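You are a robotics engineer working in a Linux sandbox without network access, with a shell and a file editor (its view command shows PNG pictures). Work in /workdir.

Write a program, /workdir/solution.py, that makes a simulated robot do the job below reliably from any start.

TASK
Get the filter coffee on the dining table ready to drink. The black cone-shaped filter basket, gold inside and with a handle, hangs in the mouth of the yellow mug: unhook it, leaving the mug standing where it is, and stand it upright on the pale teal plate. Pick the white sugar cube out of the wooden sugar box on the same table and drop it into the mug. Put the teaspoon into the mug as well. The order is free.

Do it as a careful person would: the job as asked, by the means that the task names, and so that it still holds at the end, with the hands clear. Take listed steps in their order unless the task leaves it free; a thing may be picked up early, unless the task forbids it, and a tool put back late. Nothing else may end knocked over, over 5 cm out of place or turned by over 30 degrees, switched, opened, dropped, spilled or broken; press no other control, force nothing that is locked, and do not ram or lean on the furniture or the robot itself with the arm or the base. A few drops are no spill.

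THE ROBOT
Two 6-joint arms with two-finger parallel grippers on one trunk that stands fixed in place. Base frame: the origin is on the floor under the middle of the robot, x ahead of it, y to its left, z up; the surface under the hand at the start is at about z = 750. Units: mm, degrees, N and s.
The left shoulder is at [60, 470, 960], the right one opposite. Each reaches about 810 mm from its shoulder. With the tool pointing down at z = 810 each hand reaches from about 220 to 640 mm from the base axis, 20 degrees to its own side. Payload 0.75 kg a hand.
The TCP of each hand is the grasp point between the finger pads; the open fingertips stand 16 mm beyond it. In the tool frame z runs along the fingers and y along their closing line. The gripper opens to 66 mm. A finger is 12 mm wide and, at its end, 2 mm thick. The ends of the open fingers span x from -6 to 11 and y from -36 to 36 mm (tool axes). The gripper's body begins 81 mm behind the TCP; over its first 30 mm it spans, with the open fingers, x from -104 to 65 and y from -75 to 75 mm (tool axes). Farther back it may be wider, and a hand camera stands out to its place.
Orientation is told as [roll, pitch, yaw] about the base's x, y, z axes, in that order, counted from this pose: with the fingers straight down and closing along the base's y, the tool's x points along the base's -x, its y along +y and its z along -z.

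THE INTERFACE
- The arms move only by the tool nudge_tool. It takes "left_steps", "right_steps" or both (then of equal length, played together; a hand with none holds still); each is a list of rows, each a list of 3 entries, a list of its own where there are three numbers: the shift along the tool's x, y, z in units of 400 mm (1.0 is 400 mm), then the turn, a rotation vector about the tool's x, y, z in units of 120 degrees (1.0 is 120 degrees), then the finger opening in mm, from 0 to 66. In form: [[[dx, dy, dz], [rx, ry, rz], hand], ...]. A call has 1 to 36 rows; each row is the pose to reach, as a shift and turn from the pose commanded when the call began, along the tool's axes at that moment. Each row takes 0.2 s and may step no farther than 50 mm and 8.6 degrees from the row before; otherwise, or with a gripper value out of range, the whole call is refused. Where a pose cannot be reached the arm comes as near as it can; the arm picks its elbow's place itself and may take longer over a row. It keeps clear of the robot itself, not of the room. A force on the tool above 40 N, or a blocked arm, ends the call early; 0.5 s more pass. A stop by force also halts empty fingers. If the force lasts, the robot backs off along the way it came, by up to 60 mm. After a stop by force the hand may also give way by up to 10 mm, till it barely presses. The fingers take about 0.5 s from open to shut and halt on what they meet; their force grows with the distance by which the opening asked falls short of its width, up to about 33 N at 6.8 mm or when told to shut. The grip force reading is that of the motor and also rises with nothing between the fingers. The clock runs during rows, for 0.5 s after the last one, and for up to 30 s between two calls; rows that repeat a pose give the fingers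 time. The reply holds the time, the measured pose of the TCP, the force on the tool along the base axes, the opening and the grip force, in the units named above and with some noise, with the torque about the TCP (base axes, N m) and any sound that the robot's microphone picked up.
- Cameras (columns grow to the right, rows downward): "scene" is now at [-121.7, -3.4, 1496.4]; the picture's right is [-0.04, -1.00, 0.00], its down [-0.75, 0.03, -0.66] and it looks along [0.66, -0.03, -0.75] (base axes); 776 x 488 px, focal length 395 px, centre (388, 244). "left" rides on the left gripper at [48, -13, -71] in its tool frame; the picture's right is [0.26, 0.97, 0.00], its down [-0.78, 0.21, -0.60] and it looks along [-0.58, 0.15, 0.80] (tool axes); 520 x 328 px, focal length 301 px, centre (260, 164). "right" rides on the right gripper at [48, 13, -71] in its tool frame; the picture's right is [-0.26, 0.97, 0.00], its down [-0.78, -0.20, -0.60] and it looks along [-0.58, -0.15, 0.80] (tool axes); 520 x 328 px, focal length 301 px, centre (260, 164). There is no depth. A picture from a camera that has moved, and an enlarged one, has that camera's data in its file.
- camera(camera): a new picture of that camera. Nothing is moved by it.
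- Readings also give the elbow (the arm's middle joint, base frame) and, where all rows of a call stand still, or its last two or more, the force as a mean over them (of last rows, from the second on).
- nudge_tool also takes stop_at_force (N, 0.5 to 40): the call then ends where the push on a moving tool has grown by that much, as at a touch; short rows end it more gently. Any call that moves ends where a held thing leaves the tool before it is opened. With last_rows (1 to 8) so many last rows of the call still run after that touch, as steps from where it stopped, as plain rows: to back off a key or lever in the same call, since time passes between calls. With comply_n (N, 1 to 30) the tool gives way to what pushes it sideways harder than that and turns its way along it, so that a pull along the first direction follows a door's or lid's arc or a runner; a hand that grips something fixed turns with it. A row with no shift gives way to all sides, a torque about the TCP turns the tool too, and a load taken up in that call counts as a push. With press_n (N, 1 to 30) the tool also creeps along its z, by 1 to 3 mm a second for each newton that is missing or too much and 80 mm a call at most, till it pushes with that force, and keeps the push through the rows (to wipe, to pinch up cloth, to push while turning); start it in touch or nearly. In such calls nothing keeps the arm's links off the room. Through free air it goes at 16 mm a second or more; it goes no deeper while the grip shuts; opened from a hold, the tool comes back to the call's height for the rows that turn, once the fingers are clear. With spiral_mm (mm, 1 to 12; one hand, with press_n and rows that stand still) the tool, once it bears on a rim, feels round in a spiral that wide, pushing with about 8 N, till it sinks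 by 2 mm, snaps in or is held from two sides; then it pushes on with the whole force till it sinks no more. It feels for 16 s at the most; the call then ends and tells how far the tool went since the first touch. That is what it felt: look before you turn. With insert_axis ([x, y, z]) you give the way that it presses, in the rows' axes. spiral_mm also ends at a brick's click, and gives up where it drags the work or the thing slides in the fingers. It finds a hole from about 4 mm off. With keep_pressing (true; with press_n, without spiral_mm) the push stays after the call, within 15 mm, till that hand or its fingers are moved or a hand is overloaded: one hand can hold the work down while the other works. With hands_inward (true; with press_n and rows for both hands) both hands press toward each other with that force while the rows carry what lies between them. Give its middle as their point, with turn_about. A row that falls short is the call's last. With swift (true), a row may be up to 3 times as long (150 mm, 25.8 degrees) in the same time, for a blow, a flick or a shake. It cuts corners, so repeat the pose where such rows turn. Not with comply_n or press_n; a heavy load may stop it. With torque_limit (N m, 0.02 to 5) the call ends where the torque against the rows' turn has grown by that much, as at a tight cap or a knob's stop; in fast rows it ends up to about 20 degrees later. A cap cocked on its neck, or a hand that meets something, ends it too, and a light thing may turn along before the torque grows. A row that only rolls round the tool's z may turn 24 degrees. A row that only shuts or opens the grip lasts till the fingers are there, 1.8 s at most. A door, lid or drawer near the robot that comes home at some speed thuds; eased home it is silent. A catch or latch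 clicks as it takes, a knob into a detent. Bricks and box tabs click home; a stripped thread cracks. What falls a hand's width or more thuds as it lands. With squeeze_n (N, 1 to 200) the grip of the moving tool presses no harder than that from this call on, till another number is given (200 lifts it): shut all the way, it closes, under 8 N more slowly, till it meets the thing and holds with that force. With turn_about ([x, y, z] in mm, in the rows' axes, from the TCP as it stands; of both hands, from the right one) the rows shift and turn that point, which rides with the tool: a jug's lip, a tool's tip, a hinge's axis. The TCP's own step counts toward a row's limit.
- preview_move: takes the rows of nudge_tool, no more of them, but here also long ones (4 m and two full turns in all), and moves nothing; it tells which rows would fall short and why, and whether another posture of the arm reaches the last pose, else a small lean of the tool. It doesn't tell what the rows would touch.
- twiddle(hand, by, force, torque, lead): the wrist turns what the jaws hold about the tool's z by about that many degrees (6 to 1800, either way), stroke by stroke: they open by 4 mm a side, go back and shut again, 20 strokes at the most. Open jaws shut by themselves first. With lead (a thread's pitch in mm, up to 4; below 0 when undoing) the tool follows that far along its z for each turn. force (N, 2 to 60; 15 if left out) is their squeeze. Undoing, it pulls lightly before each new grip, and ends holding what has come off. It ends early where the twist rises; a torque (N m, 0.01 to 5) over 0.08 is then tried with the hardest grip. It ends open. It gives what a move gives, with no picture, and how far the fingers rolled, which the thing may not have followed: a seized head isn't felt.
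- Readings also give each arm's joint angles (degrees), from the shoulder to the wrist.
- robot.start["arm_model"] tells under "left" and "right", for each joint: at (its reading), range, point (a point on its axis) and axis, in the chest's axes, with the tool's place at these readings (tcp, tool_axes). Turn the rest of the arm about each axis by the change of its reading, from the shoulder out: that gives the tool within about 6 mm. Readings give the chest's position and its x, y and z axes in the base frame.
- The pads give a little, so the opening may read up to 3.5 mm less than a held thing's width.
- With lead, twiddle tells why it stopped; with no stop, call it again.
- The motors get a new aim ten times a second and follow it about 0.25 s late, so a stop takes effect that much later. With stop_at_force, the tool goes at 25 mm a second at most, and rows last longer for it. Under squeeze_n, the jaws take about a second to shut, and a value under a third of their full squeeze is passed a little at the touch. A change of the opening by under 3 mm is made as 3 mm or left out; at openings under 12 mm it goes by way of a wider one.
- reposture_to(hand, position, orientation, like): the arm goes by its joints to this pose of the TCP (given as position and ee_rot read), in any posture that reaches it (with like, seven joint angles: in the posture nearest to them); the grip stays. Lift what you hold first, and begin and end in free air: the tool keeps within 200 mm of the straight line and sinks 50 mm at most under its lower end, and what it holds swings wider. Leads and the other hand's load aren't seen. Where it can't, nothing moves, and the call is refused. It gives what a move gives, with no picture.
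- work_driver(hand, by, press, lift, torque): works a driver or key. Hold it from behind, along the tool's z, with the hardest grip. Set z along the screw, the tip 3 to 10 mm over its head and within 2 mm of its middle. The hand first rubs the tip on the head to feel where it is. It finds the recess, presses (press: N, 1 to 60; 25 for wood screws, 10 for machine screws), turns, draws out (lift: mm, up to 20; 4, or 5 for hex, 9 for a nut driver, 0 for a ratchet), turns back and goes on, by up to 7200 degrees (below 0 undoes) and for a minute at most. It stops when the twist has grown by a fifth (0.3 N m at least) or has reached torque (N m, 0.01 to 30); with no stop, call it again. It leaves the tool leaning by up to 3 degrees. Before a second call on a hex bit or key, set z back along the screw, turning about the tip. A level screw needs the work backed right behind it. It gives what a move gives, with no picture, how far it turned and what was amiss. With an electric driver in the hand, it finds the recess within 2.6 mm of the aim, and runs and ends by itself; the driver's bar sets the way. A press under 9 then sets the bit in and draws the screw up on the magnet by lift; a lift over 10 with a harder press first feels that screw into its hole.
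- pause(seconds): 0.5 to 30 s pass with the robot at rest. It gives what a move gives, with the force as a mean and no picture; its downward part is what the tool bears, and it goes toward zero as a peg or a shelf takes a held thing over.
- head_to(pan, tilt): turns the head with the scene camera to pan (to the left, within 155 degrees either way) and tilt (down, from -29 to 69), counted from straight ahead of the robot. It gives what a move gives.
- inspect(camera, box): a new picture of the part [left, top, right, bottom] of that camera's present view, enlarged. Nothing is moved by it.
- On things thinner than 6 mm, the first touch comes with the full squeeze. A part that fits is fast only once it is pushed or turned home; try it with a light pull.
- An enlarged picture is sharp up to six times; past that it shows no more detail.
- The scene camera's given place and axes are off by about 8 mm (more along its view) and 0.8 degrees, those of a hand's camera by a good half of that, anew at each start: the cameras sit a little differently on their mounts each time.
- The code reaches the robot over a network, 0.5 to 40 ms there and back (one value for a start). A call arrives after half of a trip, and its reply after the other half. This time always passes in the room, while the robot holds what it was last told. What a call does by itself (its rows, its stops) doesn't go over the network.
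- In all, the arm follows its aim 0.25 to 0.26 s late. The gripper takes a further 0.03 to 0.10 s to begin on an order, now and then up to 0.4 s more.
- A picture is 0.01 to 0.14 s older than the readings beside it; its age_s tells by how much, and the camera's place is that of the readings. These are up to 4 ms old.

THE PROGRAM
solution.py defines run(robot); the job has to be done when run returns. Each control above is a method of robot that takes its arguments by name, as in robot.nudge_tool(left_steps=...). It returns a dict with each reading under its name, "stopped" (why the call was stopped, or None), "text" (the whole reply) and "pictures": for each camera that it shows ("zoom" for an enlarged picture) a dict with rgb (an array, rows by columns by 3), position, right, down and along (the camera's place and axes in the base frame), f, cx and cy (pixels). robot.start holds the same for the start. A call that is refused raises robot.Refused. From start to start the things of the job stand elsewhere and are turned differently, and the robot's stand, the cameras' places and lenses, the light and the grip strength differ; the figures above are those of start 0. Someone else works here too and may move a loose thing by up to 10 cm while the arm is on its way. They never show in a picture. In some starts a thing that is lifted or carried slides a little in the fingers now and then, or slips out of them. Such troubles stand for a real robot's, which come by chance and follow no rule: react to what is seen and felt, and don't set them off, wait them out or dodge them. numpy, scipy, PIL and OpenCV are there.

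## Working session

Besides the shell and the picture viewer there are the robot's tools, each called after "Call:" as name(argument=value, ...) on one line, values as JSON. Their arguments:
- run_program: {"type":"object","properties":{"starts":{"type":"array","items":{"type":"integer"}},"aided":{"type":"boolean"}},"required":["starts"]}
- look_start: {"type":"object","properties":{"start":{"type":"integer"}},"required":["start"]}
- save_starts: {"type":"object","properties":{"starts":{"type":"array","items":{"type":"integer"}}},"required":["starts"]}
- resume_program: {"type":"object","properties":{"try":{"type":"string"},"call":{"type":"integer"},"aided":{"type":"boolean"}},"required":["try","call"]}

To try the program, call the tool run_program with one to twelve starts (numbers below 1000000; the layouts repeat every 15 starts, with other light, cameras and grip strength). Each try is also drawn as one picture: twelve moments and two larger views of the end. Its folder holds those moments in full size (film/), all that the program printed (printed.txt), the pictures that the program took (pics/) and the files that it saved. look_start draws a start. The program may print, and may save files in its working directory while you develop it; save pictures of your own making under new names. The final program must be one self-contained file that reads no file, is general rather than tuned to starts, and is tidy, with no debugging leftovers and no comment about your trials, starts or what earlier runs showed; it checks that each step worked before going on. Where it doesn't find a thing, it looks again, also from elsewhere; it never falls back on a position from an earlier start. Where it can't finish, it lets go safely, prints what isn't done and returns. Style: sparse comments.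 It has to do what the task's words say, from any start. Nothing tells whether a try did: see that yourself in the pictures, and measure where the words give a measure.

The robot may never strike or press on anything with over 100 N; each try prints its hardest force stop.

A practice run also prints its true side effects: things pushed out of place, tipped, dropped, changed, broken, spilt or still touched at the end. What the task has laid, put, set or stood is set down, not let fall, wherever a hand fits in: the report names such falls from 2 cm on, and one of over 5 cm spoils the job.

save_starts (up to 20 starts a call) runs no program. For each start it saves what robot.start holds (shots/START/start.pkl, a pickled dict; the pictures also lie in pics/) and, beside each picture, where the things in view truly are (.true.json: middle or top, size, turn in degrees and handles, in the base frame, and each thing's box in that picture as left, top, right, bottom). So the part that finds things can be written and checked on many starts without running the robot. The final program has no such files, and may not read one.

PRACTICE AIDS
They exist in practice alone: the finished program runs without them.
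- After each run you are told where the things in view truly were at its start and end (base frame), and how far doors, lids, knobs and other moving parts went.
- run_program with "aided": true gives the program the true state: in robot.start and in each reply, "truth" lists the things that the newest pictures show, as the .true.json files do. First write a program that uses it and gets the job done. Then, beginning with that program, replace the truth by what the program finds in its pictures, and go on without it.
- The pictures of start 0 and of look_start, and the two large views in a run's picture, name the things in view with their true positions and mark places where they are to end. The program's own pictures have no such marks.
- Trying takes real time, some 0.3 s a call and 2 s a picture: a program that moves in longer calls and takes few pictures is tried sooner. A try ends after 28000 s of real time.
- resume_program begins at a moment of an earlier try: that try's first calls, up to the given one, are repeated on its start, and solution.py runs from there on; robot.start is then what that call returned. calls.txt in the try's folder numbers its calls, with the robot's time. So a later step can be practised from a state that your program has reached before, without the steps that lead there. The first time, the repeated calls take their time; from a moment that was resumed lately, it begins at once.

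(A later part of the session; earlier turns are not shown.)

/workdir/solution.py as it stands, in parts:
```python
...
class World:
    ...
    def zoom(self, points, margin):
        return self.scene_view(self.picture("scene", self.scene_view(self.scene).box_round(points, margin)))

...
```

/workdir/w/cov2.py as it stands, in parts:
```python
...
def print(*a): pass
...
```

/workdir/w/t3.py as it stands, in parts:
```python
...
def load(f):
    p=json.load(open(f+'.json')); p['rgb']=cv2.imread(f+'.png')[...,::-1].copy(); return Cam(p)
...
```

Call:
run_program(starts=[33372,33373,33374,33375,33376,33377,33378,33379,33380,33381,33382,33383])

```text
start 33372: the program ran to its end; ended at 158 s after 107 calls; force stops 0; side effects: none; picture: runs/051_start33372/film.png
truly, at the start (base frame, mm): filter basket middle [524.0, -30.0, 882.0], turned 0.0 degrees; teal plate middle [348.0, 175.0, 758.0], turned 68.0 degrees; sugar cube middle [590.0, 140.0, 762.0], turned 0.0 degrees; yellow mug middle [525.0, -30.0, 796.0], turned 0.0 degrees; teaspoon middle [440.0, -180.0, 753.0], turned 90.0 degrees; wooden sugar box middle [605.0, 140.0, 777.0], turned 0.0 degrees
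truly, at the end (base frame, mm): filter basket middle [351.0, 145.0, 797.0], turned -57.0 degrees; teal plate middle [348.0, 175.0, 758.0], turned 68.0 degrees; sugar cube middle [525.0, -18.0, 764.0], turned 7.0 degrees; yellow mug middle [525.0, -30.0, 796.0], turned 0.0 degrees; teaspoon middle [512.0, -24.0, 808.0], turned -107.0 degrees
Done.

start 33373: the program ran to its end; ended at 157 s after 107 calls; force stops 0; side effects: none; picture: runs/051_start33373/film.png
truly, at the start (base frame, mm): filter basket middle [474.0, -30.0, 882.0], turned 0.0 degrees; teal plate middle [318.0, 245.0, 758.0], turned 82.0 degrees; sugar cube middle [540.0, 140.0, 762.0], turned 0.0 degrees; yellow mug middle [475.0, -30.0, 796.0], turned 0.0 degrees; teaspoon middle [390.0, -180.0, 753.0], turned 90.0 degrees; wooden sugar box middle [555.0, 140.0, 777.0], turned 0.0 degrees
truly, at the end (base frame, mm): filter basket middle [333.0, 265.0, 796.0], turned 60.0 degrees; teal plate middle [318.0, 245.0, 758.0], turned 82.0 degrees; yellow mug middle [475.0, -30.0, 796.0], turned 0.0 degrees; teaspoon middle [464.0, -23.0, 809.0], turned -92.0 degrees
Done.

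start 33374: the program ran to its end; ended at 158 s after 107 calls; force stops 0; side effects: none; picture: runs/051_start33374/film.png
truly, at the start (base frame, mm): filter basket middle [524.0, 20.0, 882.0], turned 0.0 degrees; teal plate middle [341.0, 232.0, 758.0], turned -94.0 degrees; sugar cube middle [590.0, 190.0, 762.0], turned 0.0 degrees; yellow mug middle [525.0, 20.0, 796.0], turned 0.0 degrees; teaspoon middle [440.0, -130.0, 753.0], turned 90.0 degrees; wooden sugar box middle [605.0, 190.0, 777.0], turned 0.0 degrees
truly, at the end (base frame, mm): filter basket middle [352.0, 238.0, 796.0], turned 29.0 degrees; teal plate middle [341.0, 232.0, 758.0], turned -94.0 degrees; sugar cube middle [514.0, 29.0, 762.0], turned 45.0 degrees; yellow mug middle [525.0, 20.0, 796.0], turned 0.0 degrees; teaspoon middle [514.0, 12.0, 809.0], turned 92.0 degrees
Done.

start 33375: the program ran to its end; ended at 152 s after 101 calls; force stops 0; side effects: none; picture: runs/051_start33375/film.png
truly, at the start (base frame, mm): filter basket middle [474.0, -30.0, 882.0], turned 0.0 degrees; teal plate middle [328.0, 269.0, 758.0], turned -30.0 degrees; sugar cube middle [540.0, 140.0, 762.0], turned 0.0 degrees; yellow mug middle [475.0, -30.0, 796.0], turned 0.0 degrees; teaspoon middle [390.0, -180.0, 753.0], turned 90.0 degrees; wooden sugar box middle [555.0, 140.0, 777.0], turned 0.0 degrees
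truly, at the end (base frame, mm): filter basket middle [333.0, 289.0, 796.0], turned 70.0 degrees; teal plate middle [328.0, 269.0, 758.0], turned -30.0 degrees; yellow mug middle [475.0, -30.0, 796.0], turned 0.0 degrees; teaspoon middle [463.0, -23.0, 809.0], turned -88.0 degrees
Done.

start 33376: the program ran to its end; ended at 159 s after 105 calls; force stops 0; side effects: none; picture: runs/051_start33376/film.png
truly, at the start (base frame, mm): filter basket middle [524.0, -30.0, 882.0], turned 0.0 degrees; teal plate middle [399.0, 262.0, 758.0], turned 176.0 degrees; sugar cube middle [590.0, 140.0, 762.0], turned 0.0 degrees; yellow mug middle [525.0, -30.0, 796.0], turned 0.0 degrees; teaspoon middle [440.0, -180.0, 753.0], turned 90.0 degrees; wooden sugar box middle [605.0, 140.0, 777.0], turned 0.0 degrees
truly, at the end (base frame, mm): filter basket middle [408.0, 275.0, 796.0], turned 60.0 degrees; teal plate middle [399.0, 262.0, 758.0], turned 176.0 degrees; sugar cube middle [512.0, -18.0, 762.0], turned -3.0 degrees; yellow mug middle [525.0, -30.0, 796.0], turned 0.0 degrees; teaspoon middle [512.0, -23.0, 809.0], turned -98.0 degrees
Done.

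start 33377: the program ran to its end; ended at 156 s after 103 calls; force stops 0; side effects: none; picture: runs/051_start33377/film.png
truly, at the start (base frame, mm): filter basket middle [524.0, -30.0, 882.0], turned 0.0 degrees; teal plate middle [350.0, 278.0, 758.0], turned -105.0 degrees; sugar cube middle [590.0, 140.0, 762.0], turned 0.0 degrees; yellow mug middle [525.0, -30.0, 796.0], turned 0.0 degrees; teaspoon middle [440.0, -180.0, 753.0], turned 90.0 degrees; wooden sugar box middle [605.0, 140.0, 777.0], turned 0.0 degrees
truly, at the end (base frame, mm): filter basket middle [359.0, 293.0, 796.0], turned 60.0 degrees; teal plate middle [350.0, 278.0, 758.0], turned -105.0 degrees; sugar cube middle [530.0, -25.0, 764.0], turned -26.0 degrees; yellow mug middle [525.0, -30.0, 796.0], turned 0.0 degrees; teaspoon middle [513.0, -23.0, 809.0], turned -84.0 degrees
Done.

start 33378: the program ran to its end; ended at 178 s after 116 calls; force stops 0; side effects: none; picture: runs/051_start33378/film.png
truly, at the start (base frame, mm): filter basket middle [524.0, 20.0, 882.0], turned 0.0 degrees; teal plate middle [340.0, 212.0, 758.0], turned 174.0 degrees; sugar cube middle [590.0, 190.0, 762.0], turned 0.0 degrees; yellow mug middle [525.0, 20.0, 796.0], turned 0.0 degrees; teaspoon middle [440.0, -130.0, 753.0], turned 90.0 degrees; wooden sugar box middle [605.0, 190.0, 777.0], turned 0.0 degrees
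truly, at the end (base frame, mm): filter basket middle [353.0, 206.0, 796.0], turned -31.0 degrees; teal plate middle [340.0, 212.0, 758.0], turned 174.0 degrees; sugar cube middle [526.0, 22.0, 764.0], turned -12.0 degrees; yellow mug middle [525.0, 20.0, 796.0], turned 0.0 degrees; teaspoon middle [510.0, 13.0, 808.0], turned 101.0 degrees
Done.

start 33379: the program ran to its end; ended at 211 s after 141 calls; force stops 1, the hardest at 44 N; side effects: none; picture: runs/051_start33379/film.png
truly, at the start (base frame, mm): filter basket middle [524.0, -30.0, 882.0], turned 0.0 degrees; teal plate middle [383.0, 158.0, 758.0], turned -88.0 degrees; sugar cube middle [590.0, 140.0, 762.0], turned 0.0 degrees; yellow mug middle [525.0, -30.0, 796.0], turned 0.0 degrees; teaspoon middle [440.0, -180.0, 753.0], turned 90.0 degrees; wooden sugar box middle [605.0, 140.0, 777.0], turned 0.0 degrees
truly, at the end (base frame, mm): filter basket middle [397.0, 165.0, 796.0], turned 47.0 degrees; teal plate middle [383.0, 158.0, 758.0], turned -88.0 degrees; yellow mug middle [525.0, -30.0, 796.0], turned 0.0 degrees; teaspoon middle [513.0, -23.0, 809.0], turned -92.0 degrees
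Done.

start 33380: the program ran to its end; ended at 186 s after 129 calls; force stops 0; side effects: none; picture: runs/051_start33380/film.png
truly, at the start (base frame, mm): filter basket middle [524.0, -30.0, 882.0], turned 0.0 degrees; teal plate middle [365.0, 266.0, 758.0], turned -75.0 degrees; sugar cube middle [590.0, 140.0, 762.0], turned 0.0 degrees; yellow mug middle [525.0, -30.0, 796.0], turned 0.0 degrees; teaspoon middle [440.0, -180.0, 753.0], turned 90.0 degrees; wooden sugar box middle [605.0, 140.0, 777.0], turned 0.0 degrees
truly, at the end (base frame, mm): filter basket middle [373.0, 277.0, 796.0], turned 61.0 degrees; teal plate middle [365.0, 266.0, 758.0], turned -75.0 degrees; sugar cube middle [516.0, -13.0, 762.0], turned -2.0 degrees; yellow mug middle [525.0, -30.0, 796.0], turned 0.0 degrees; teaspoon middle [512.0, -23.0, 809.0], turned -97.0 degrees
Done.

start 33381: the program ran to its end; ended at 162 s after 111 calls; force stops 0; side effects: none; picture: runs/051_start33381/film.png
truly, at the start (base frame, mm): filter basket middle [474.0, -80.0, 882.0], turned 0.0 degrees; teal plate middle [313.0, 134.0, 758.0], turned -30.0 degrees; sugar cube middle [540.0, 90.0, 762.0], turned 0.0 degrees; yellow mug middle [475.0, -80.0, 796.0], turned 0.0 degrees; teaspoon middle [390.0, -230.0, 753.0], turned 90.0 degrees; wooden sugar box middle [555.0, 90.0, 777.0], turned 0.0 degrees
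truly, at the end (base frame, mm): filter basket middle [318.0, 158.0, 796.0], turned 71.0 degrees; teal plate middle [313.0, 134.0, 758.0], turned -30.0 degrees; yellow mug middle [475.0, -80.0, 796.0], turned 0.0 degrees; teaspoon middle [464.0, -73.0, 809.0], turned -88.0 degrees
Done.

start 33382: the program ran to its end; ended at 174 s after 115 calls; force stops 0; side effects: none; picture: runs/051_start33382/film.png
truly, at the start (base frame, mm): filter basket middle [474.0, -30.0, 882.0], turned 0.0 degrees; teal plate middle [307.0, 278.0, 758.0], turned 75.0 degrees; sugar cube middle [540.0, 140.0, 762.0], turned 0.0 degrees; yellow mug middle [475.0, -30.0, 796.0], turned 0.0 degrees; teaspoon middle [390.0, -180.0, 753.0], turned 90.0 degrees; wooden sugar box middle [555.0, 140.0, 777.0], turned 0.0 degrees
truly, at the end (base frame, mm): filter basket middle [321.0, 303.0, 797.0], turned 71.0 degrees; teal plate middle [307.0, 278.0, 758.0], turned 75.0 degrees; yellow mug middle [475.0, -30.0, 796.0], turned 0.0 degrees; teaspoon middle [464.0, -23.0, 809.0], turned -92.0 degrees
Done.

start 33383: the program ran to its end; ended at 160 s after 110 calls; force stops 0; side effects: none; picture: runs/051_start33383/film.png
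truly, at the start (base frame, mm): filter basket middle [524.0, -30.0, 882.0], turned 0.0 degrees; teal plate middle [371.0, 238.0, 758.0], turned 137.0 degrees; sugar cube middle [590.0, 140.0, 762.0], turned 0.0 degrees; yellow mug middle [525.0, -30.0, 796.0], turned 0.0 degrees; teaspoon middle [440.0, -180.0, 753.0], turned 90.0 degrees; wooden sugar box middle [605.0, 140.0, 777.0], turned 0.0 degrees
truly, at the end (base frame, mm): filter basket middle [380.0, 246.0, 796.0], turned 50.0 degrees; teal plate middle [371.0, 238.0, 758.0], turned 136.0 degrees; sugar cube middle [527.0, -17.0, 762.0], turned -25.0 degrees; yellow mug middle [525.0, -30.0, 796.0], turned 0.0 degrees; teaspoon middle [512.0, -23.0, 809.0], turned -97.0 degrees
Done.
```

```bash
cd /workdir; cmp solution.py w/clean_v9.py && cmp solution.py runs/051_start33379/solution.py && cp solution.py w/last_good.py && echo same; cat runs/051_start33379/calls.txt | awk '{printf "%s:%s:%s ", $1,$2,substr($4,1,4)}' | fold -w 220; echo; python - <<'EOF'
import glob,json,numpy as np
for d in sorted(glob.glob('runs/05[01]_*')):
    n=len(open(d+'/calls.txt').readlines())
    if n<112: continue
    out=[]
    for f in sorted(glob.glob(d+'/pics/*zoom.json')):
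        p=np.array(json.load(open(f))['position'])
        if p[2]<1400: out.append(f"{f.split('/')[-1][:3]}:{p[1]:.0f},{p[2]:.0f}")
    print(d[-5:],n,' '.join(out))
EOF
```

```text
same
1:3.0:nudg 2:5.9:nudg 3:7.1:head 4:7.1:came 5:7.1:insp 6:10.8:insp 7:11.3:insp 8:11.6:insp 9:11.7:insp 10:12.8:insp 11:13.0:insp 12:13.1:insp 13:16.8:nudg 14:16.8:came 15:20.6:nudg 16:23.9:nudg 17:23.9:came 18:27.3:nudg 
19:27.3:insp 20:27.8:insp 21:27.9:insp 22:31.9:nudg 23:31.9:insp 24:33.6:nudg 25:33.6:insp 26:35.2:nudg 27:36.1:nudg 28:37.1:nudg 29:37.1:insp 30:38.3:nudg 31:39.9:nudg 32:43.5:nudg 33:43.5:insp 34:44.9:nudg 35:45.9:nudg
 36:46.8:nudg 37:47.7:nudg 38:48.7:nudg 39:49.6:nudg 40:50.5:nudg 41:51.3:nudg 42:52.4:nudg 43:54.3:nudg 44:59.1:nudg 45:59.1:insp 46:62.4:insp 47:62.9:insp 48:63.0:insp 49:63.1:insp 50:63.3:insp 51:69.7:nudg 52:69.8:ins
p 53:71.4:nudg 54:71.4:insp 55:73.5:nudg 56:77.2:nudg 57:77.2:insp 58:77.3:insp 59:77.6:insp 60:85.2:nudg 61:85.3:insp 62:86.7:nudg 63:86.7:insp 64:88.1:nudg 65:89.1:nudg 66:89.1:insp 67:90.3:nudg 68:91.3:nudg 69:92.2:nu
dg 70:93.1:nudg 71:94.3:nudg 72:96.6:nudg 73:98.1:nudg 74:104.5:nudg 75:104.5:insp 76:106.4:nudg 77:108.8:nudg 78:110.7:nudg 79:114.8:nudg 80:114.9:insp 81:115.1:insp 82:120.3:insp 83:121.0:insp 84:121.1:insp 85:125.8:nu
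dg 86:125.8:insp 87:127.4:nudg 88:127.5:insp 89:129.0:nudg 90:129.0:insp 91:130.1:nudg 92:131.0:nudg 93:132.0:nudg 94:132.9:nudg 95:133.8:nudg 96:134.6:nudg 97:135.7:nudg 98:137.8:nudg 99:138.9:nudg 100:140.6:nudg 101:14
5.0:nudg 102:145.7:repo 103:145.8:insp 104:145.9:insp 105:146.0:insp 106:151.6:insp 107:152.2:insp 108:152.4:insp 109:157.0:nudg 110:157.1:insp 111:158.6:nudg 112:158.6:insp 113:159.9:nudg 114:159.9:insp 115:161.0:nudg 1
16:161.9:nudg 117:162.9:nudg 118:163.8:nudg 119:164.7:nudg 120:165.5:nudg 121:166.2:nudg 122:167.3:nudg 123:169.6:nudg 124:171.2:nudg 125:178.4:nudg 126:178.4:insp 127:178.5:insp 128:181.4:nudg 129:182.3:nudg 130:183.3:n
udg 131:184.2:nudg 132:185.2:nudg 133:186.1:nudg 134:187.0:nudg 135:188.2:nudg 136:189.9:nudg 137:194.2:nudg 138:195.0:repo 139:210.5:paus 140:210.5:insp 141:210.7:insp 
33361 116 027:41,1033 030:30,1002 060:128,907 062:127,876 071:162,873 073:150,847 075:145,820 099:-240,936 102:-240,888 105:-223,863
33362 112 027:45,1033 030:39,1002 059:134,912 061:135,877 063:133,845 085:-249,942 087:-243,894 095:-239,942 098:-233,893 101:-218,866
33365 115 027:42,1035 030:35,1003 032:28,964 061:130,915 063:129,877 072:159,878 074:150,852 076:143,824 097:-248,932 100:-240,891 103:-223,864
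33366 113 027:-93,1048 030:-73,1009 033:-70,968 065:205,913 067:172,880 069:163,851 095:-284,932 098:-283,885 101:-270,859
33368 117 027:42,1033 030:35,1000 032:25,961 061:130,906 063:130,875 072:158,881 074:150,853 076:142,827 101:-252,937 104:-244,895 107:-230,868
33370 160 028:-62,996 030:-35,970 032:-26,938 059:122,890 061:117,860 080:126,857 082:129,844 084:128,820 104:153,862 106:155,844 108:156,822 128:114,858 130:118,837 132:122,812 155:-243,937 157:-236,890 159:-219,864
33371 118 027:84,1020 030:73,994 032:66,956 061:169,902 063:169,868 065:168,841 092:-206,933 094:-198,897 103:-176,935 106:-168,897 109:-152,870
33378 116 028:147,1050 030:115,1015 032:102,973 060:169,930 062:167,894 064:166,859 073:152,886 075:154,860 077:160,833 099:-195,938 102:-188,889 107:-175,863
33379 141 027:8,1026 030:-10,999 034:-19,959 062:122,909 064:122,874 073:154,946 075:146,907 078:128,878 103:-250,939 106:-243,893 108:-228,867 131:-253,931 133:-247,889 135:-231,865
33380 129 027:43,1034 030:34,1005 058:264,912 060:231,877 062:220,847 088:-244,938 090:-240,890 093:-222,863 118:-249,928 120:-241,889 124:-226,862
33382 115 027:27,1058 030:21,1024 059:262,915 061:232,883 063:222,849 074:247,928 076:223,890 078:219,857 100:-251,942 103:-244,896 106:-232,868
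```

View /workdir/runs/051_start33379/film.png

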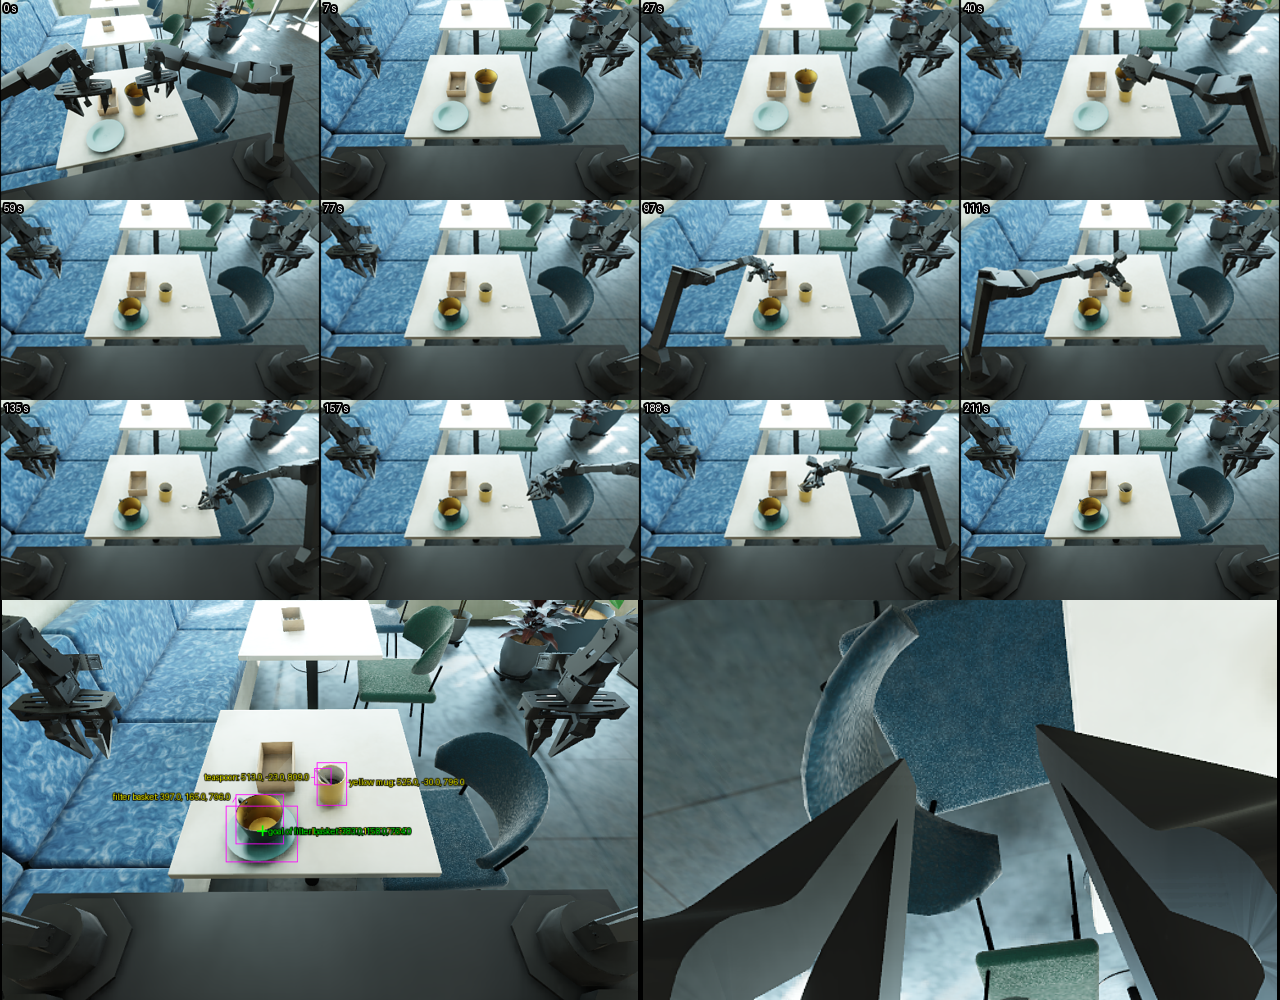

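```bash
cd /workdir; ls; ls w; cmp solution.py w/clean_v9.py && echo same; wc -l solution.py; ls runs | tail -30; cat w/final.sh; cat w/build.sh
```

```text
pics
runs
shots
solution.py
start0
w
a.png
all.py
b.png
base.py
build.sh
clean_v7.py
clean_v8.py
clean_v9.py
cov2.py
cov3.py
cov4.py
cov5.py
cover.py
dev.py
dip_t.py
e1.py
e2.py
e3.py
e4.py
ed.py
ends_044.png
errs.pkl
fail_90346.png
fake.py
final.sh
fing.py
fing2.py
fing3.py
fitbox.py
fz.py
hack_cube.py
hack_held.py
hack_look.py
hack_pivot.py
hack_slip.py
hack_wall.py
hack_watch.py
hd.py
hd2.py
hd3.py
held.png
hov_fit.png
hov_t.py
hover.png
hover.py
hovset.pkl
hovset.py
lag.py
last_good.py
logs.py
m0.png
m1.png
m2.png
m3.png
mont.py
mouth_t.py
mouth_t2.py
moved.py
near.py
old
p1_math.py
p2_arm.py
p3_things.py
p4_see.py
p4_stub.py
p4_world.py
p5_job.py
poses.pkl
replay.py
replay2.py
retries_044.png
rows.pkl
shape.py
stat.py
t1.py
t10.py
t11.py
t12.py
t13.py
t14.py
t15.py
t16.py
t17.py
t18.py
t1b.py
t2.py
t3.py
t4.py
t5.py
t6.py
t7.py
t8.py
t9.py
vis.py
same
1349 solution.py
050_start33368
050_start33369
050_start33370
050_start33371
051_start33372
051_start33373
051_start33374
051_start33375
051_start33376
051_start33377
051_start33378
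051_start33379
051_start33380
051_start33381
051_start33382
051_start33383
rp_010_start0
rp_010_start1
rp_011_start10
rp_011_start11
rp_011_start12
rp_011_start13
rp_011_start2
rp_011_start3
rp_011_start4
rp_011_start5
rp_011_start6
rp_011_start7
rp_011_start8
rp_011_start9
cd /workdir; cat w/p1_math.py w/p2_arm.py w/p3_things.py w/p4_see.py w/p4_world.py w/p5_job.py | grep -v '# DEV$' > solution.py
python -c "import ast;ast.parse(open('solution.py').read())"; awk 'length>120{print FILENAME":"FNR": "$0}' solution.py; wc -l solution.py
cd /workdir; cat w/p1_math.py w/p2_arm.py w/p3_things.py w/p4_see.py w/p4_world.py w/p5_job.py > w/all.py
cat w/all.py w/dev.py $1 > solution.py; python -c "import ast;ast.parse(open('solution.py').read())"
```

```bash
cd /workdir; cat runs/051_start33379/calls.txt | cut -c1-200; cat runs/051_start33379/printed.txt; ls runs/051_start33379 runs/051_start33379/pics | head -120
```

```text
1 3.0 s nudge_tool
2 5.9 s nudge_tool
3 7.1 s head_to
4 7.1 s camera
5 7.1 s inspect
6 10.8 s inspect
7 11.3 s inspect
8 11.6 s inspect
9 11.7 s inspect
10 12.8 s inspect
11 13.0 s inspect
12 13.1 s inspect
13 16.8 s nudge_tool
14 16.8 s camera
15 20.6 s nudge_tool
16 23.9 s nudge_tool
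17 23.9 s camera
18 27.3 s nudge_tool
19 27.3 s inspect
20 27.8 s inspect
21 27.9 s inspect
22 31.9 s nudge_tool
23 31.9 s inspect
24 33.6 s nudge_tool
25 33.6 s inspect
26 35.2 s nudge_tool
27 36.1 s nudge_tool
28 37.1 s nudge_tool
29 37.1 s inspect
30 38.3 s nudge_tool
31 39.9 s nudge_tool
32 43.5 s nudge_tool
33 43.5 s inspect
34 44.9 s nudge_tool
35 45.9 s nudge_tool
36 46.8 s nudge_tool
37 47.7 s nudge_tool
38 48.7 s nudge_tool
39 49.6 s nudge_tool
40 50.5 s nudge_tool
41 51.3 s nudge_tool
42 52.4 s nudge_tool
43 54.3 s nudge_tool
44 59.1 s nudge_tool
45 59.1 s inspect
46 62.4 s inspect
47 62.9 s inspect
48 63.0 s inspect
49 63.1 s inspect
50 63.3 s inspect
51 69.7 s nudge_tool
52 69.8 s inspect
53 71.4 s nudge_tool
54 71.4 s inspect
55 73.5 s nudge_tool
56 77.2 s nudge_tool
57 77.2 s inspect
58 77.3 s inspect
59 77.6 s inspect
60 85.2 s nudge_tool
61 85.3 s inspect
62 86.7 s nudge_tool
63 86.7 s inspect
64 88.1 s nudge_tool
65 89.1 s nudge_tool
66 89.1 s inspect
67 90.3 s nudge_tool
68 91.3 s nudge_tool
69 92.2 s nudge_tool
70 93.1 s nudge_tool
71 94.3 s nudge_tool
72 96.6 s nudge_tool
73 98.1 s nudge_tool
74 104.5 s nudge_tool
75 104.5 s inspect
76 106.4 s nudge_tool
77 108.8 s nudge_tool
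78 110.7 s nudge_tool
79 114.8 s nudge_tool
80 114.9 s inspect
81 115.1 s inspect
82 120.3 s inspect
83 121.0 s inspect
84 121.1 s inspect
85 125.8 s nudge_tool
86 125.8 s inspect
87 127.4 s nudge_tool
88 127.5 s inspect
89 129.0 s nudge_tool
90 129.0 s inspect
91 130.1 s nudge_tool
92 131.0 s nudge_tool
93 132.0 s nudge_tool
94 132.9 s nudge_tool
95 133.8 s nudge_tool
96 134.6 s nudge_tool
97 135.7 s nudge_tool
98 137.8 s nudge_tool
99 138.9 s nudge_tool
100 140.6 s nudge_tool
101 145.0 s nudge_tool
102 145.7 s reposture_to
103 145.8 s inspect
104 145.9 s inspect
105 146.0 s inspect
106 151.6 s inspect
107 152.2 s inspect
108 152.4 s inspect
109 157.0 s nudge_tool
110 157.1 s inspect
111 158.6 s nudge_tool
112 158.6 s inspect
113 159.9 s nudge_tool
114 159.9 s inspect
115 161.0 s nudge_tool
116 161.9 s nudge_tool
117 162.9 s nudge_tool
118 163.8 s nudge_tool
119 164.7 s nudge_tool
120 165.5 s nudge_tool
121 166.2 s nudge_tool
122 167.3 s nudge_tool
123 169.6 s nudge_tool
124 171.2 s nudge_tool
125 178.4 s nudge_tool
126 178.4 s inspect
127 178.5 s inspect
128 181.4 s nudge_tool
129 182.3 s nudge_tool
130 183.3 s nudge_tool
131 184.2 s nudge_tool
132 185.2 s nudge_tool
133 186.1 s nudge_tool
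134 187.0 s nudge_tool
135 188.2 s nudge_tool
136 189.9 s nudge_tool
137 194.2 s nudge_tool
138 195.0 s reposture_to
139 210.5 s pause
140 210.5 s inspect
141 210.7 s inspect
Done.
runs/051_start33379:
calls.txt
film
film.png
pics
printed.txt
solution.py

runs/051_start33379/pics:
000_left.json
000_left.png
000_right.json
000_right.png
000_scene.json
000_scene.png
005_scene.json
005_scene.png
006_zoom.json
006_zoom.png
007_zoom.json
007_zoom.png
008_zoom.json
008_zoom.png
009_zoom.json
009_zoom.png
010_zoom.json
010_zoom.png
011_zoom.json
011_zoom.png
013_zoom.json
013_zoom.png
014_zoom.json
014_zoom.png
016_left.json
016_left.png
020_right.json
020_right.png
023_zoom.json
023_zoom.png
024_zoom.json
024_zoom.png
025_zoom.json
025_zoom.png
027_zoom.json
027_zoom.png
030_zoom.json
030_zoom.png
034_zoom.json
034_zoom.png
039_zoom.json
039_zoom.png
054_zoom.json
054_zoom.png
055_zoom.json
055_zoom.png
056_zoom.json
056_zoom.png
057_zoom.json
057_zoom.png
058_zoom.json
058_zoom.png
059_zoom.json
059_zoom.png
062_zoom.json
062_zoom.png
064_zoom.json
064_zoom.png
068_zoom.json
068_zoom.png
069_zoom.json
069_zoom.png
070_zoom.json
070_zoom.png
073_zoom.json
073_zoom.png
075_zoom.json
075_zoom.png
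078_zoom.json
078_zoom.png
090_zoom.json
090_zoom.png
096_zoom.json
096_zoom.png
097_zoom.json
097_zoom.png
098_zoom.json
098_zoom.png
100_zoom.json
100_zoom.png
101_zoom.json
101_zoom.png
103_zoom.json
103_zoom.png
106_zoom.json
106_zoom.png
108_zoom.json
108_zoom.png
123_zoom.json
123_zoom.png
124_zoom.json
124_zoom.png
125_zoom.json
125_zoom.png
126_zoom.json
126_zoom.png
127_zoom.json
127_zoom.png
128_zoom.json
128_zoom.png
131_zoom.json
131_zoom.png
133_zoom.json
133_zoom.png
135_zoom.json
135_zoom.png
149_zoom.json
149_zoom.png
150_zoom.json
150_zoom.png
165_zoom.json
```

```bash
cd /workdir; cat w/p1_math.py w/p2_arm.py
```

```text
"""Lifts the filter basket off the mug onto the plate, then puts sugar cube and teaspoon into the mug.

Lengths are in mm, angles in degrees, places in the base frame.
"""
import contextlib
import itertools

import cv2
import numpy as np
from scipy.spatial.transform import Rotation

AHEAD, LEFT, UP = np.eye(3)
TABLE = 750.0
DOWNWARD = np.diag([-1.0, 1.0, -1.0])
TIP = np.array([2.7, 0.0, 16.0])  # middle of the fingertips, from the TCP


def norm(v):
    return np.linalg.norm(v, axis=-1)


def unit(v):
    return v / np.maximum(norm(v), 1e-9)[..., None]


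def sin(angle):
    return np.sin(np.radians(angle))


def cos(angle):
    return np.cos(np.radians(angle))


def atan(y, x):
    return np.degrees(np.arctan2(y, x))


def acos(value):
    return np.degrees(np.arccos(np.clip(value, -1, 1)))


def wrap(angle, period=360):
    return (angle + period / 2) % period - period / 2


def heading(angle):
    return np.stack([cos(angle), sin(angle), np.zeros(np.shape(angle))], -1)


def bearing(v):
    return atan(v[..., 1], v[..., 0])


def turn(axis, angle=1.0):
    vector = np.asarray(angle, float)[..., None] * axis
    return Rotation.from_rotvec(vector.reshape(-1, 3), degrees=True).as_matrix().reshape(vector.shape + (3,))


def turn_vector(R):
    return Rotation.from_matrix(R).as_rotvec(degrees=True)


def leaning(yaw, tilt):
    """Tool axes with the fingers leaning from straight down toward the heading yaw."""
    return turn(UP, yaw) @ turn(-LEFT, tilt) @ DOWNWARD


def combinations(*choices):
    return np.array(list(itertools.product(*choices)), float).T


def level_grid(xs, ys, height=0.0):
    return np.stack(np.meshgrid(xs, ys, [height]), -1)[:, :, 0]


def line(start, end, step, swing=7.0):
    """Places and axes along the straight way from one pose to another, without the first."""
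    (p0, R0), (p1, R1) = start, end
    whole = turn_vector(R1 @ R0.T)
    count = int(max(1, np.ceil(norm(p1 - p0) / step), np.ceil(norm(whole) / swing)))
    share = np.arange(1, count + 1) / count
    return p0 + share[:, None] * (p1 - p0), turn(whole, share) @ R0


def best_of(cost, low, high, count=2500):
    """Random search for the values within bounds that cost least; gives them and their cost."""
    chance, low, high = np.random.default_rng(0), np.array(low, float), np.array(high, float)
    trials = chance.uniform(low, high, (count, len(low)))
    for spread in (0.12, 0.08, 0.04, 0.02, 0.01, 0.005):
        best = trials[np.argsort(cost(trials))[:25]]
        trials = np.r_[best, chance.normal(best.repeat(20, 0), spread * (high - low)).clip(low, high)]
    costs = cost(trials)
    return trials[costs.argmin()], costs.min()


class Belief:
    """Joint Gaussian estimate of the places of the things and the errors of arms and cameras."""

    def __init__(self):
        self.mean, self.cov, self.part = np.zeros(0), np.zeros((0, 0)), {}

    def __getitem__(self, name):
        return self.mean[self.part[name]]

    def __setitem__(self, name, value):
        self.mean[self.part[name]] = value

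    def add(self, name, spread):
        self.part[name] = len(self.mean) + np.arange(len(spread))
        self.mean, self.cov = np.pad(self.mean, (0, len(spread))), np.pad(self.cov, (0, len(spread)))
        self.loosen(name, spread)

    def loosen(self, name, spread):
        self.cov[self.part[name], self.part[name]] += np.square(spread)

    def restart(self, name, value, spread):
        self[name], self.cov[self.part[name]], self.cov[:, self.part[name]] = value, 0, 0
        self.loosen(name, spread)

    def state(self):
        return self.mean.copy(), self.cov.copy()

    def linearise(self, measure, names):
        value = measure()
        slopes = np.zeros((len(value), len(self.mean)))
        for i in np.concatenate([self.part[name] for name in names]):
            self.mean[i] += 0.01
            slopes[:, i] = (measure() - value) / 0.01
            self.mean[i] -= 0.01
        return value, slopes

    def update(self, prior, misfits, names):
        """One step of an iterated Kalman update, for misfits in units of their noise."""
        (mean, cov), (value, slopes) = prior, self.linearise(misfits, names)
        self.cov = np.linalg.solve(np.eye(len(mean)) + cov @ slopes.T @ slopes, cov)
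        self.mean = mean + self.cov @ slopes.T @ (slopes @ (self.mean - mean) - value)


class Arm:
    """Moves the middle of the fingertips to true poses, allowing for wrong readings and joint friction."""

    UPPER, FORE = 305.9, 300.0
    FROM_WRIST = TIP + [0, 0, 200]
    PLAY = np.array([0.14, 0, 0.4, 0.1, 0.15, 0.1])
    TOUCH = 15  # N of upward force, more than the joints' friction accounts for
    FLANGE = np.array([[0.0, 0, 1], [0, 1, 0], [-1, 0, 0]])

    def __init__(self, robot, side, belief):
        self.robot, self.side, self.belief = robot, side, belief
        self.sign = 1 if side == "left" else -1
        self.shoulder = np.array([60.0, 470.0 * self.sign, 960.0])
        belief.add(side, [2, 2, 2, 3, 2, 3])  # shift of the tips, offsets of the wrist's joints
        self.note(robot.start)
        self.aim, self.sense, self.adrift = self.read, np.zeros(6), False
        self.opening = min(66.0, self.gap)

    def note(self, reply):
        R = Rotation.from_euler("xyz", reply[self.side + "_ee_rot"], degrees=True).as_matrix() @ DOWNWARD
        self.read = reply[self.side + "_position"] + R @ TIP, R
        self.angles = self.joints(*self.read)
        self.gap, self.reply = reply[self.side + "_finger_gap"], reply

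    def joints(self, tip, R):
        wrist = tip - R @ self.FROM_WRIST - self.shoulder
        stretch, swing = norm(wrist), bearing(wrist)
        lift = 90 - acos(wrist[..., 2] / stretch)
        lift += acos((self.UPPER**2 + stretch**2 - self.FORE**2) / (2 * self.UPPER * stretch))
        elbow = -acos((stretch**2 - self.UPPER**2 - self.FORE**2) / (2 * self.UPPER * self.FORE))
        hand = turn(LEFT, lift + elbow) @ turn(UP, -swing) @ R @ self.FLANGE.T
        return np.stack([swing, lift, elbow, atan(hand[..., 1, 0], -hand[..., 2, 0]), acos(hand[..., 0, 0]),
                         atan(hand[..., 0, 1], hand[..., 0, 2])], -1)

    def forward(self, angles):
        swing, lift, elbow, twist, bend, roll = np.moveaxis(angles, -1, 0)
        upper = turn(UP, swing) @ turn(-LEFT, lift)
        fore = upper @ turn(-LEFT, elbow)
        R = fore @ turn(AHEAD, twist) @ turn(LEFT, bend) @ turn(AHEAD, roll) @ self.FLANGE
        return self.shoulder + self.UPPER * upper[..., 0] + self.FORE * fore[..., 0] + R @ self.FROM_WRIST, R

    def errors(self):
        """Shift of the arm and offsets of its joints. The readings allow for part of what the wrist's offsets do."""
        *shift, twist, bend, roll = self.belief[self.side]
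        return shift + np.array([3.5 * bend, -twist, 0]), np.array([-0.3 * twist, 0, 0, twist, bend, roll])

    def pose(self, angles=None):
        """True place of the fingertips and true tool axes at these readings of the joints."""
        shift, offsets = self.errors()
        tip, R = self.forward((self.angles if angles is None else angles) + offsets)
        return tip + shift, R

    def solve(self, tip, R):
        """Readings of the joints at a true pose."""
        shift, offsets = self.errors()
        return self.joints(tip - shift, R) - offsets

    @staticmethod
    def slack(angles):
        """How far the joints are inside their useful ranges; negative outside."""
        swing, lift, elbow, twist, bend, roll = np.moveaxis(angles, -1, 0)
        return np.min([150 - abs(swing), 8 * (lift - 9), 125 - lift, -20 - elbow, 148 + elbow, 105 - abs(twist),
                       bend - 12, 120 - bend, 168 - abs(roll)], 0)

    def command(self, poses, **options):
        """Runs through poses as they are given; tells whether the arm ran to the end."""
        stations = [self.aim] + list(poses)
        fine = [pose for a, b in zip(stations, stations[1:]) for pose in zip(*line(a, b, 44, 8))]
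        for first in range(0, len(fine), 36):
            part, (tip0, R0) = fine[first:first + 36], self.aim
            rows = [[((R0.T @ (tip - R @ TIP - tip0) + TIP) / 400).tolist(), (turn_vector(R0.T @ R) / 120).tolist(),
                     self.opening] for tip, R in part]
            reply = self.robot.nudge_tool(**{self.side + "_steps": rows}, **options)
            before, self.aim = self.read[0], part[-1]
            self.note(reply)
            self.belief.loosen(self.side, np.sqrt(norm(self.read[0] - before) / 100) * np.repeat([0.7, 0.08], 3))
            if reply["stopped"] or "out of reach" in reply["text"]:
                self.aim, self.sense, self.adrift = self.read, np.zeros(6), True
                return False
        return True

    def realign(self):
        """After a move that ended early, makes sure that the commanded pose is the present one."""
        if self.adrift:
            place, angles, like = (self.reply[self.side + key] for key in ("_position", "_ee_rot", "_joint angles"))
            self.aim, self.sense, self.adrift = self.read, np.zeros(6), False
            with contextlib.suppress(self.robot.Refused):
                self.note(self.robot.reposture_to(hand=self.side, position=place, orientation=angles, like=like))

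    def follow(self, path):
        """Runs through rows of joint angles, leading each joint by the play that its friction leaves."""
        lead, rows = self.joints(*self.aim) - self.angles, []
        for before, angles in zip([self.angles, *path], path):
            sense = np.where(abs(angles - before) > 0.07, np.sign(angles - before), self.sense)
            lead = lead + self.PLAY * (sense - self.sense) / 2
            lever = (self.UPPER * cos(angles[1]) + self.FORE * cos(angles[1] + angles[2])) / 560
            lifting = 0.3 + 1.6 * lever**2
            if norm(angles - self.angles) > 30:
                lead = np.r_[0, lifting if sense[1] > 0 else -0.1, np.zeros(4)] + self.PLAY * sense / 2
            elif sense[1] != self.sense[1]:
                lead[1] = lifting if sense[1] > 0 else -0.1
            self.sense = sense
            rows.append(angles + lead)
        return self.command(zip(*self.forward(np.array(rows + rows[-1:]))))

    def glide(self, *stations, step=20):
        """Goes through true poses in straight lines."""
        stations = (self.pose(),) + stations
        return self.follow(np.concatenate([self.solve(*line(a, b, step)) for a, b in zip(stations, stations[1:])]))

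    def shift(self, by, step=12):
        tip, R = self.pose()
        return self.glide((tip + by, R), step=step)

    def steer(self, tip, R, within=1.5, step=15):
        """Goes to a pose in a straight line and corrects what is missing; fails if something holds the hand up."""
        for _ in range(4):
            miss = tip - self.pose()[0]
            if norm(miss) < within or self.pressing and miss[2] < 0:
                break
            if not self.glide((tip, R), step=step):
                return False
        return norm(tip - self.pose()[0]) < within + 4

    def touch_down(self, lowest, step=2.5):
        """Sinks in short steps, to that height at the most, until it bears on something; then eases off."""
        stalls = -1  # the first step may only take up the joints' friction
        seq = []  # DEV
        while stalls < 2 and not self.pressing:
            height = self.pose()[0][2]
            if height < lowest or not self.shift(-step * UP):
                print("touch none", sys._getframe(1).f_code.co_name, np.array(seq))  # DEV
                return False
            stalls = stalls + 1 if height - self.pose()[0][2] < 0.35 * step else 0
            seq.append(height - self.pose()[0][2])  # DEV
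        print("touch", sys._getframe(1).f_code.co_name, round(self.pose()[0][2] - lowest, 1), np.array(seq))  # DEV
        return self.command([(self.aim[0] + UP * 1.6 * step, self.aim[1])])

    def grip(self, opening):
        self.opening = float(opening)
        if not self.command([self.aim] * 2):
            self.command([self.aim] * 2)
        return self.gap

    @property
    def holding(self):
        return self.opening == 0 and self.gap > 1.2

    @property
    def pressing(self):
        return self.reply[self.side + "_ft_force"][2] > self.TOUCH
```

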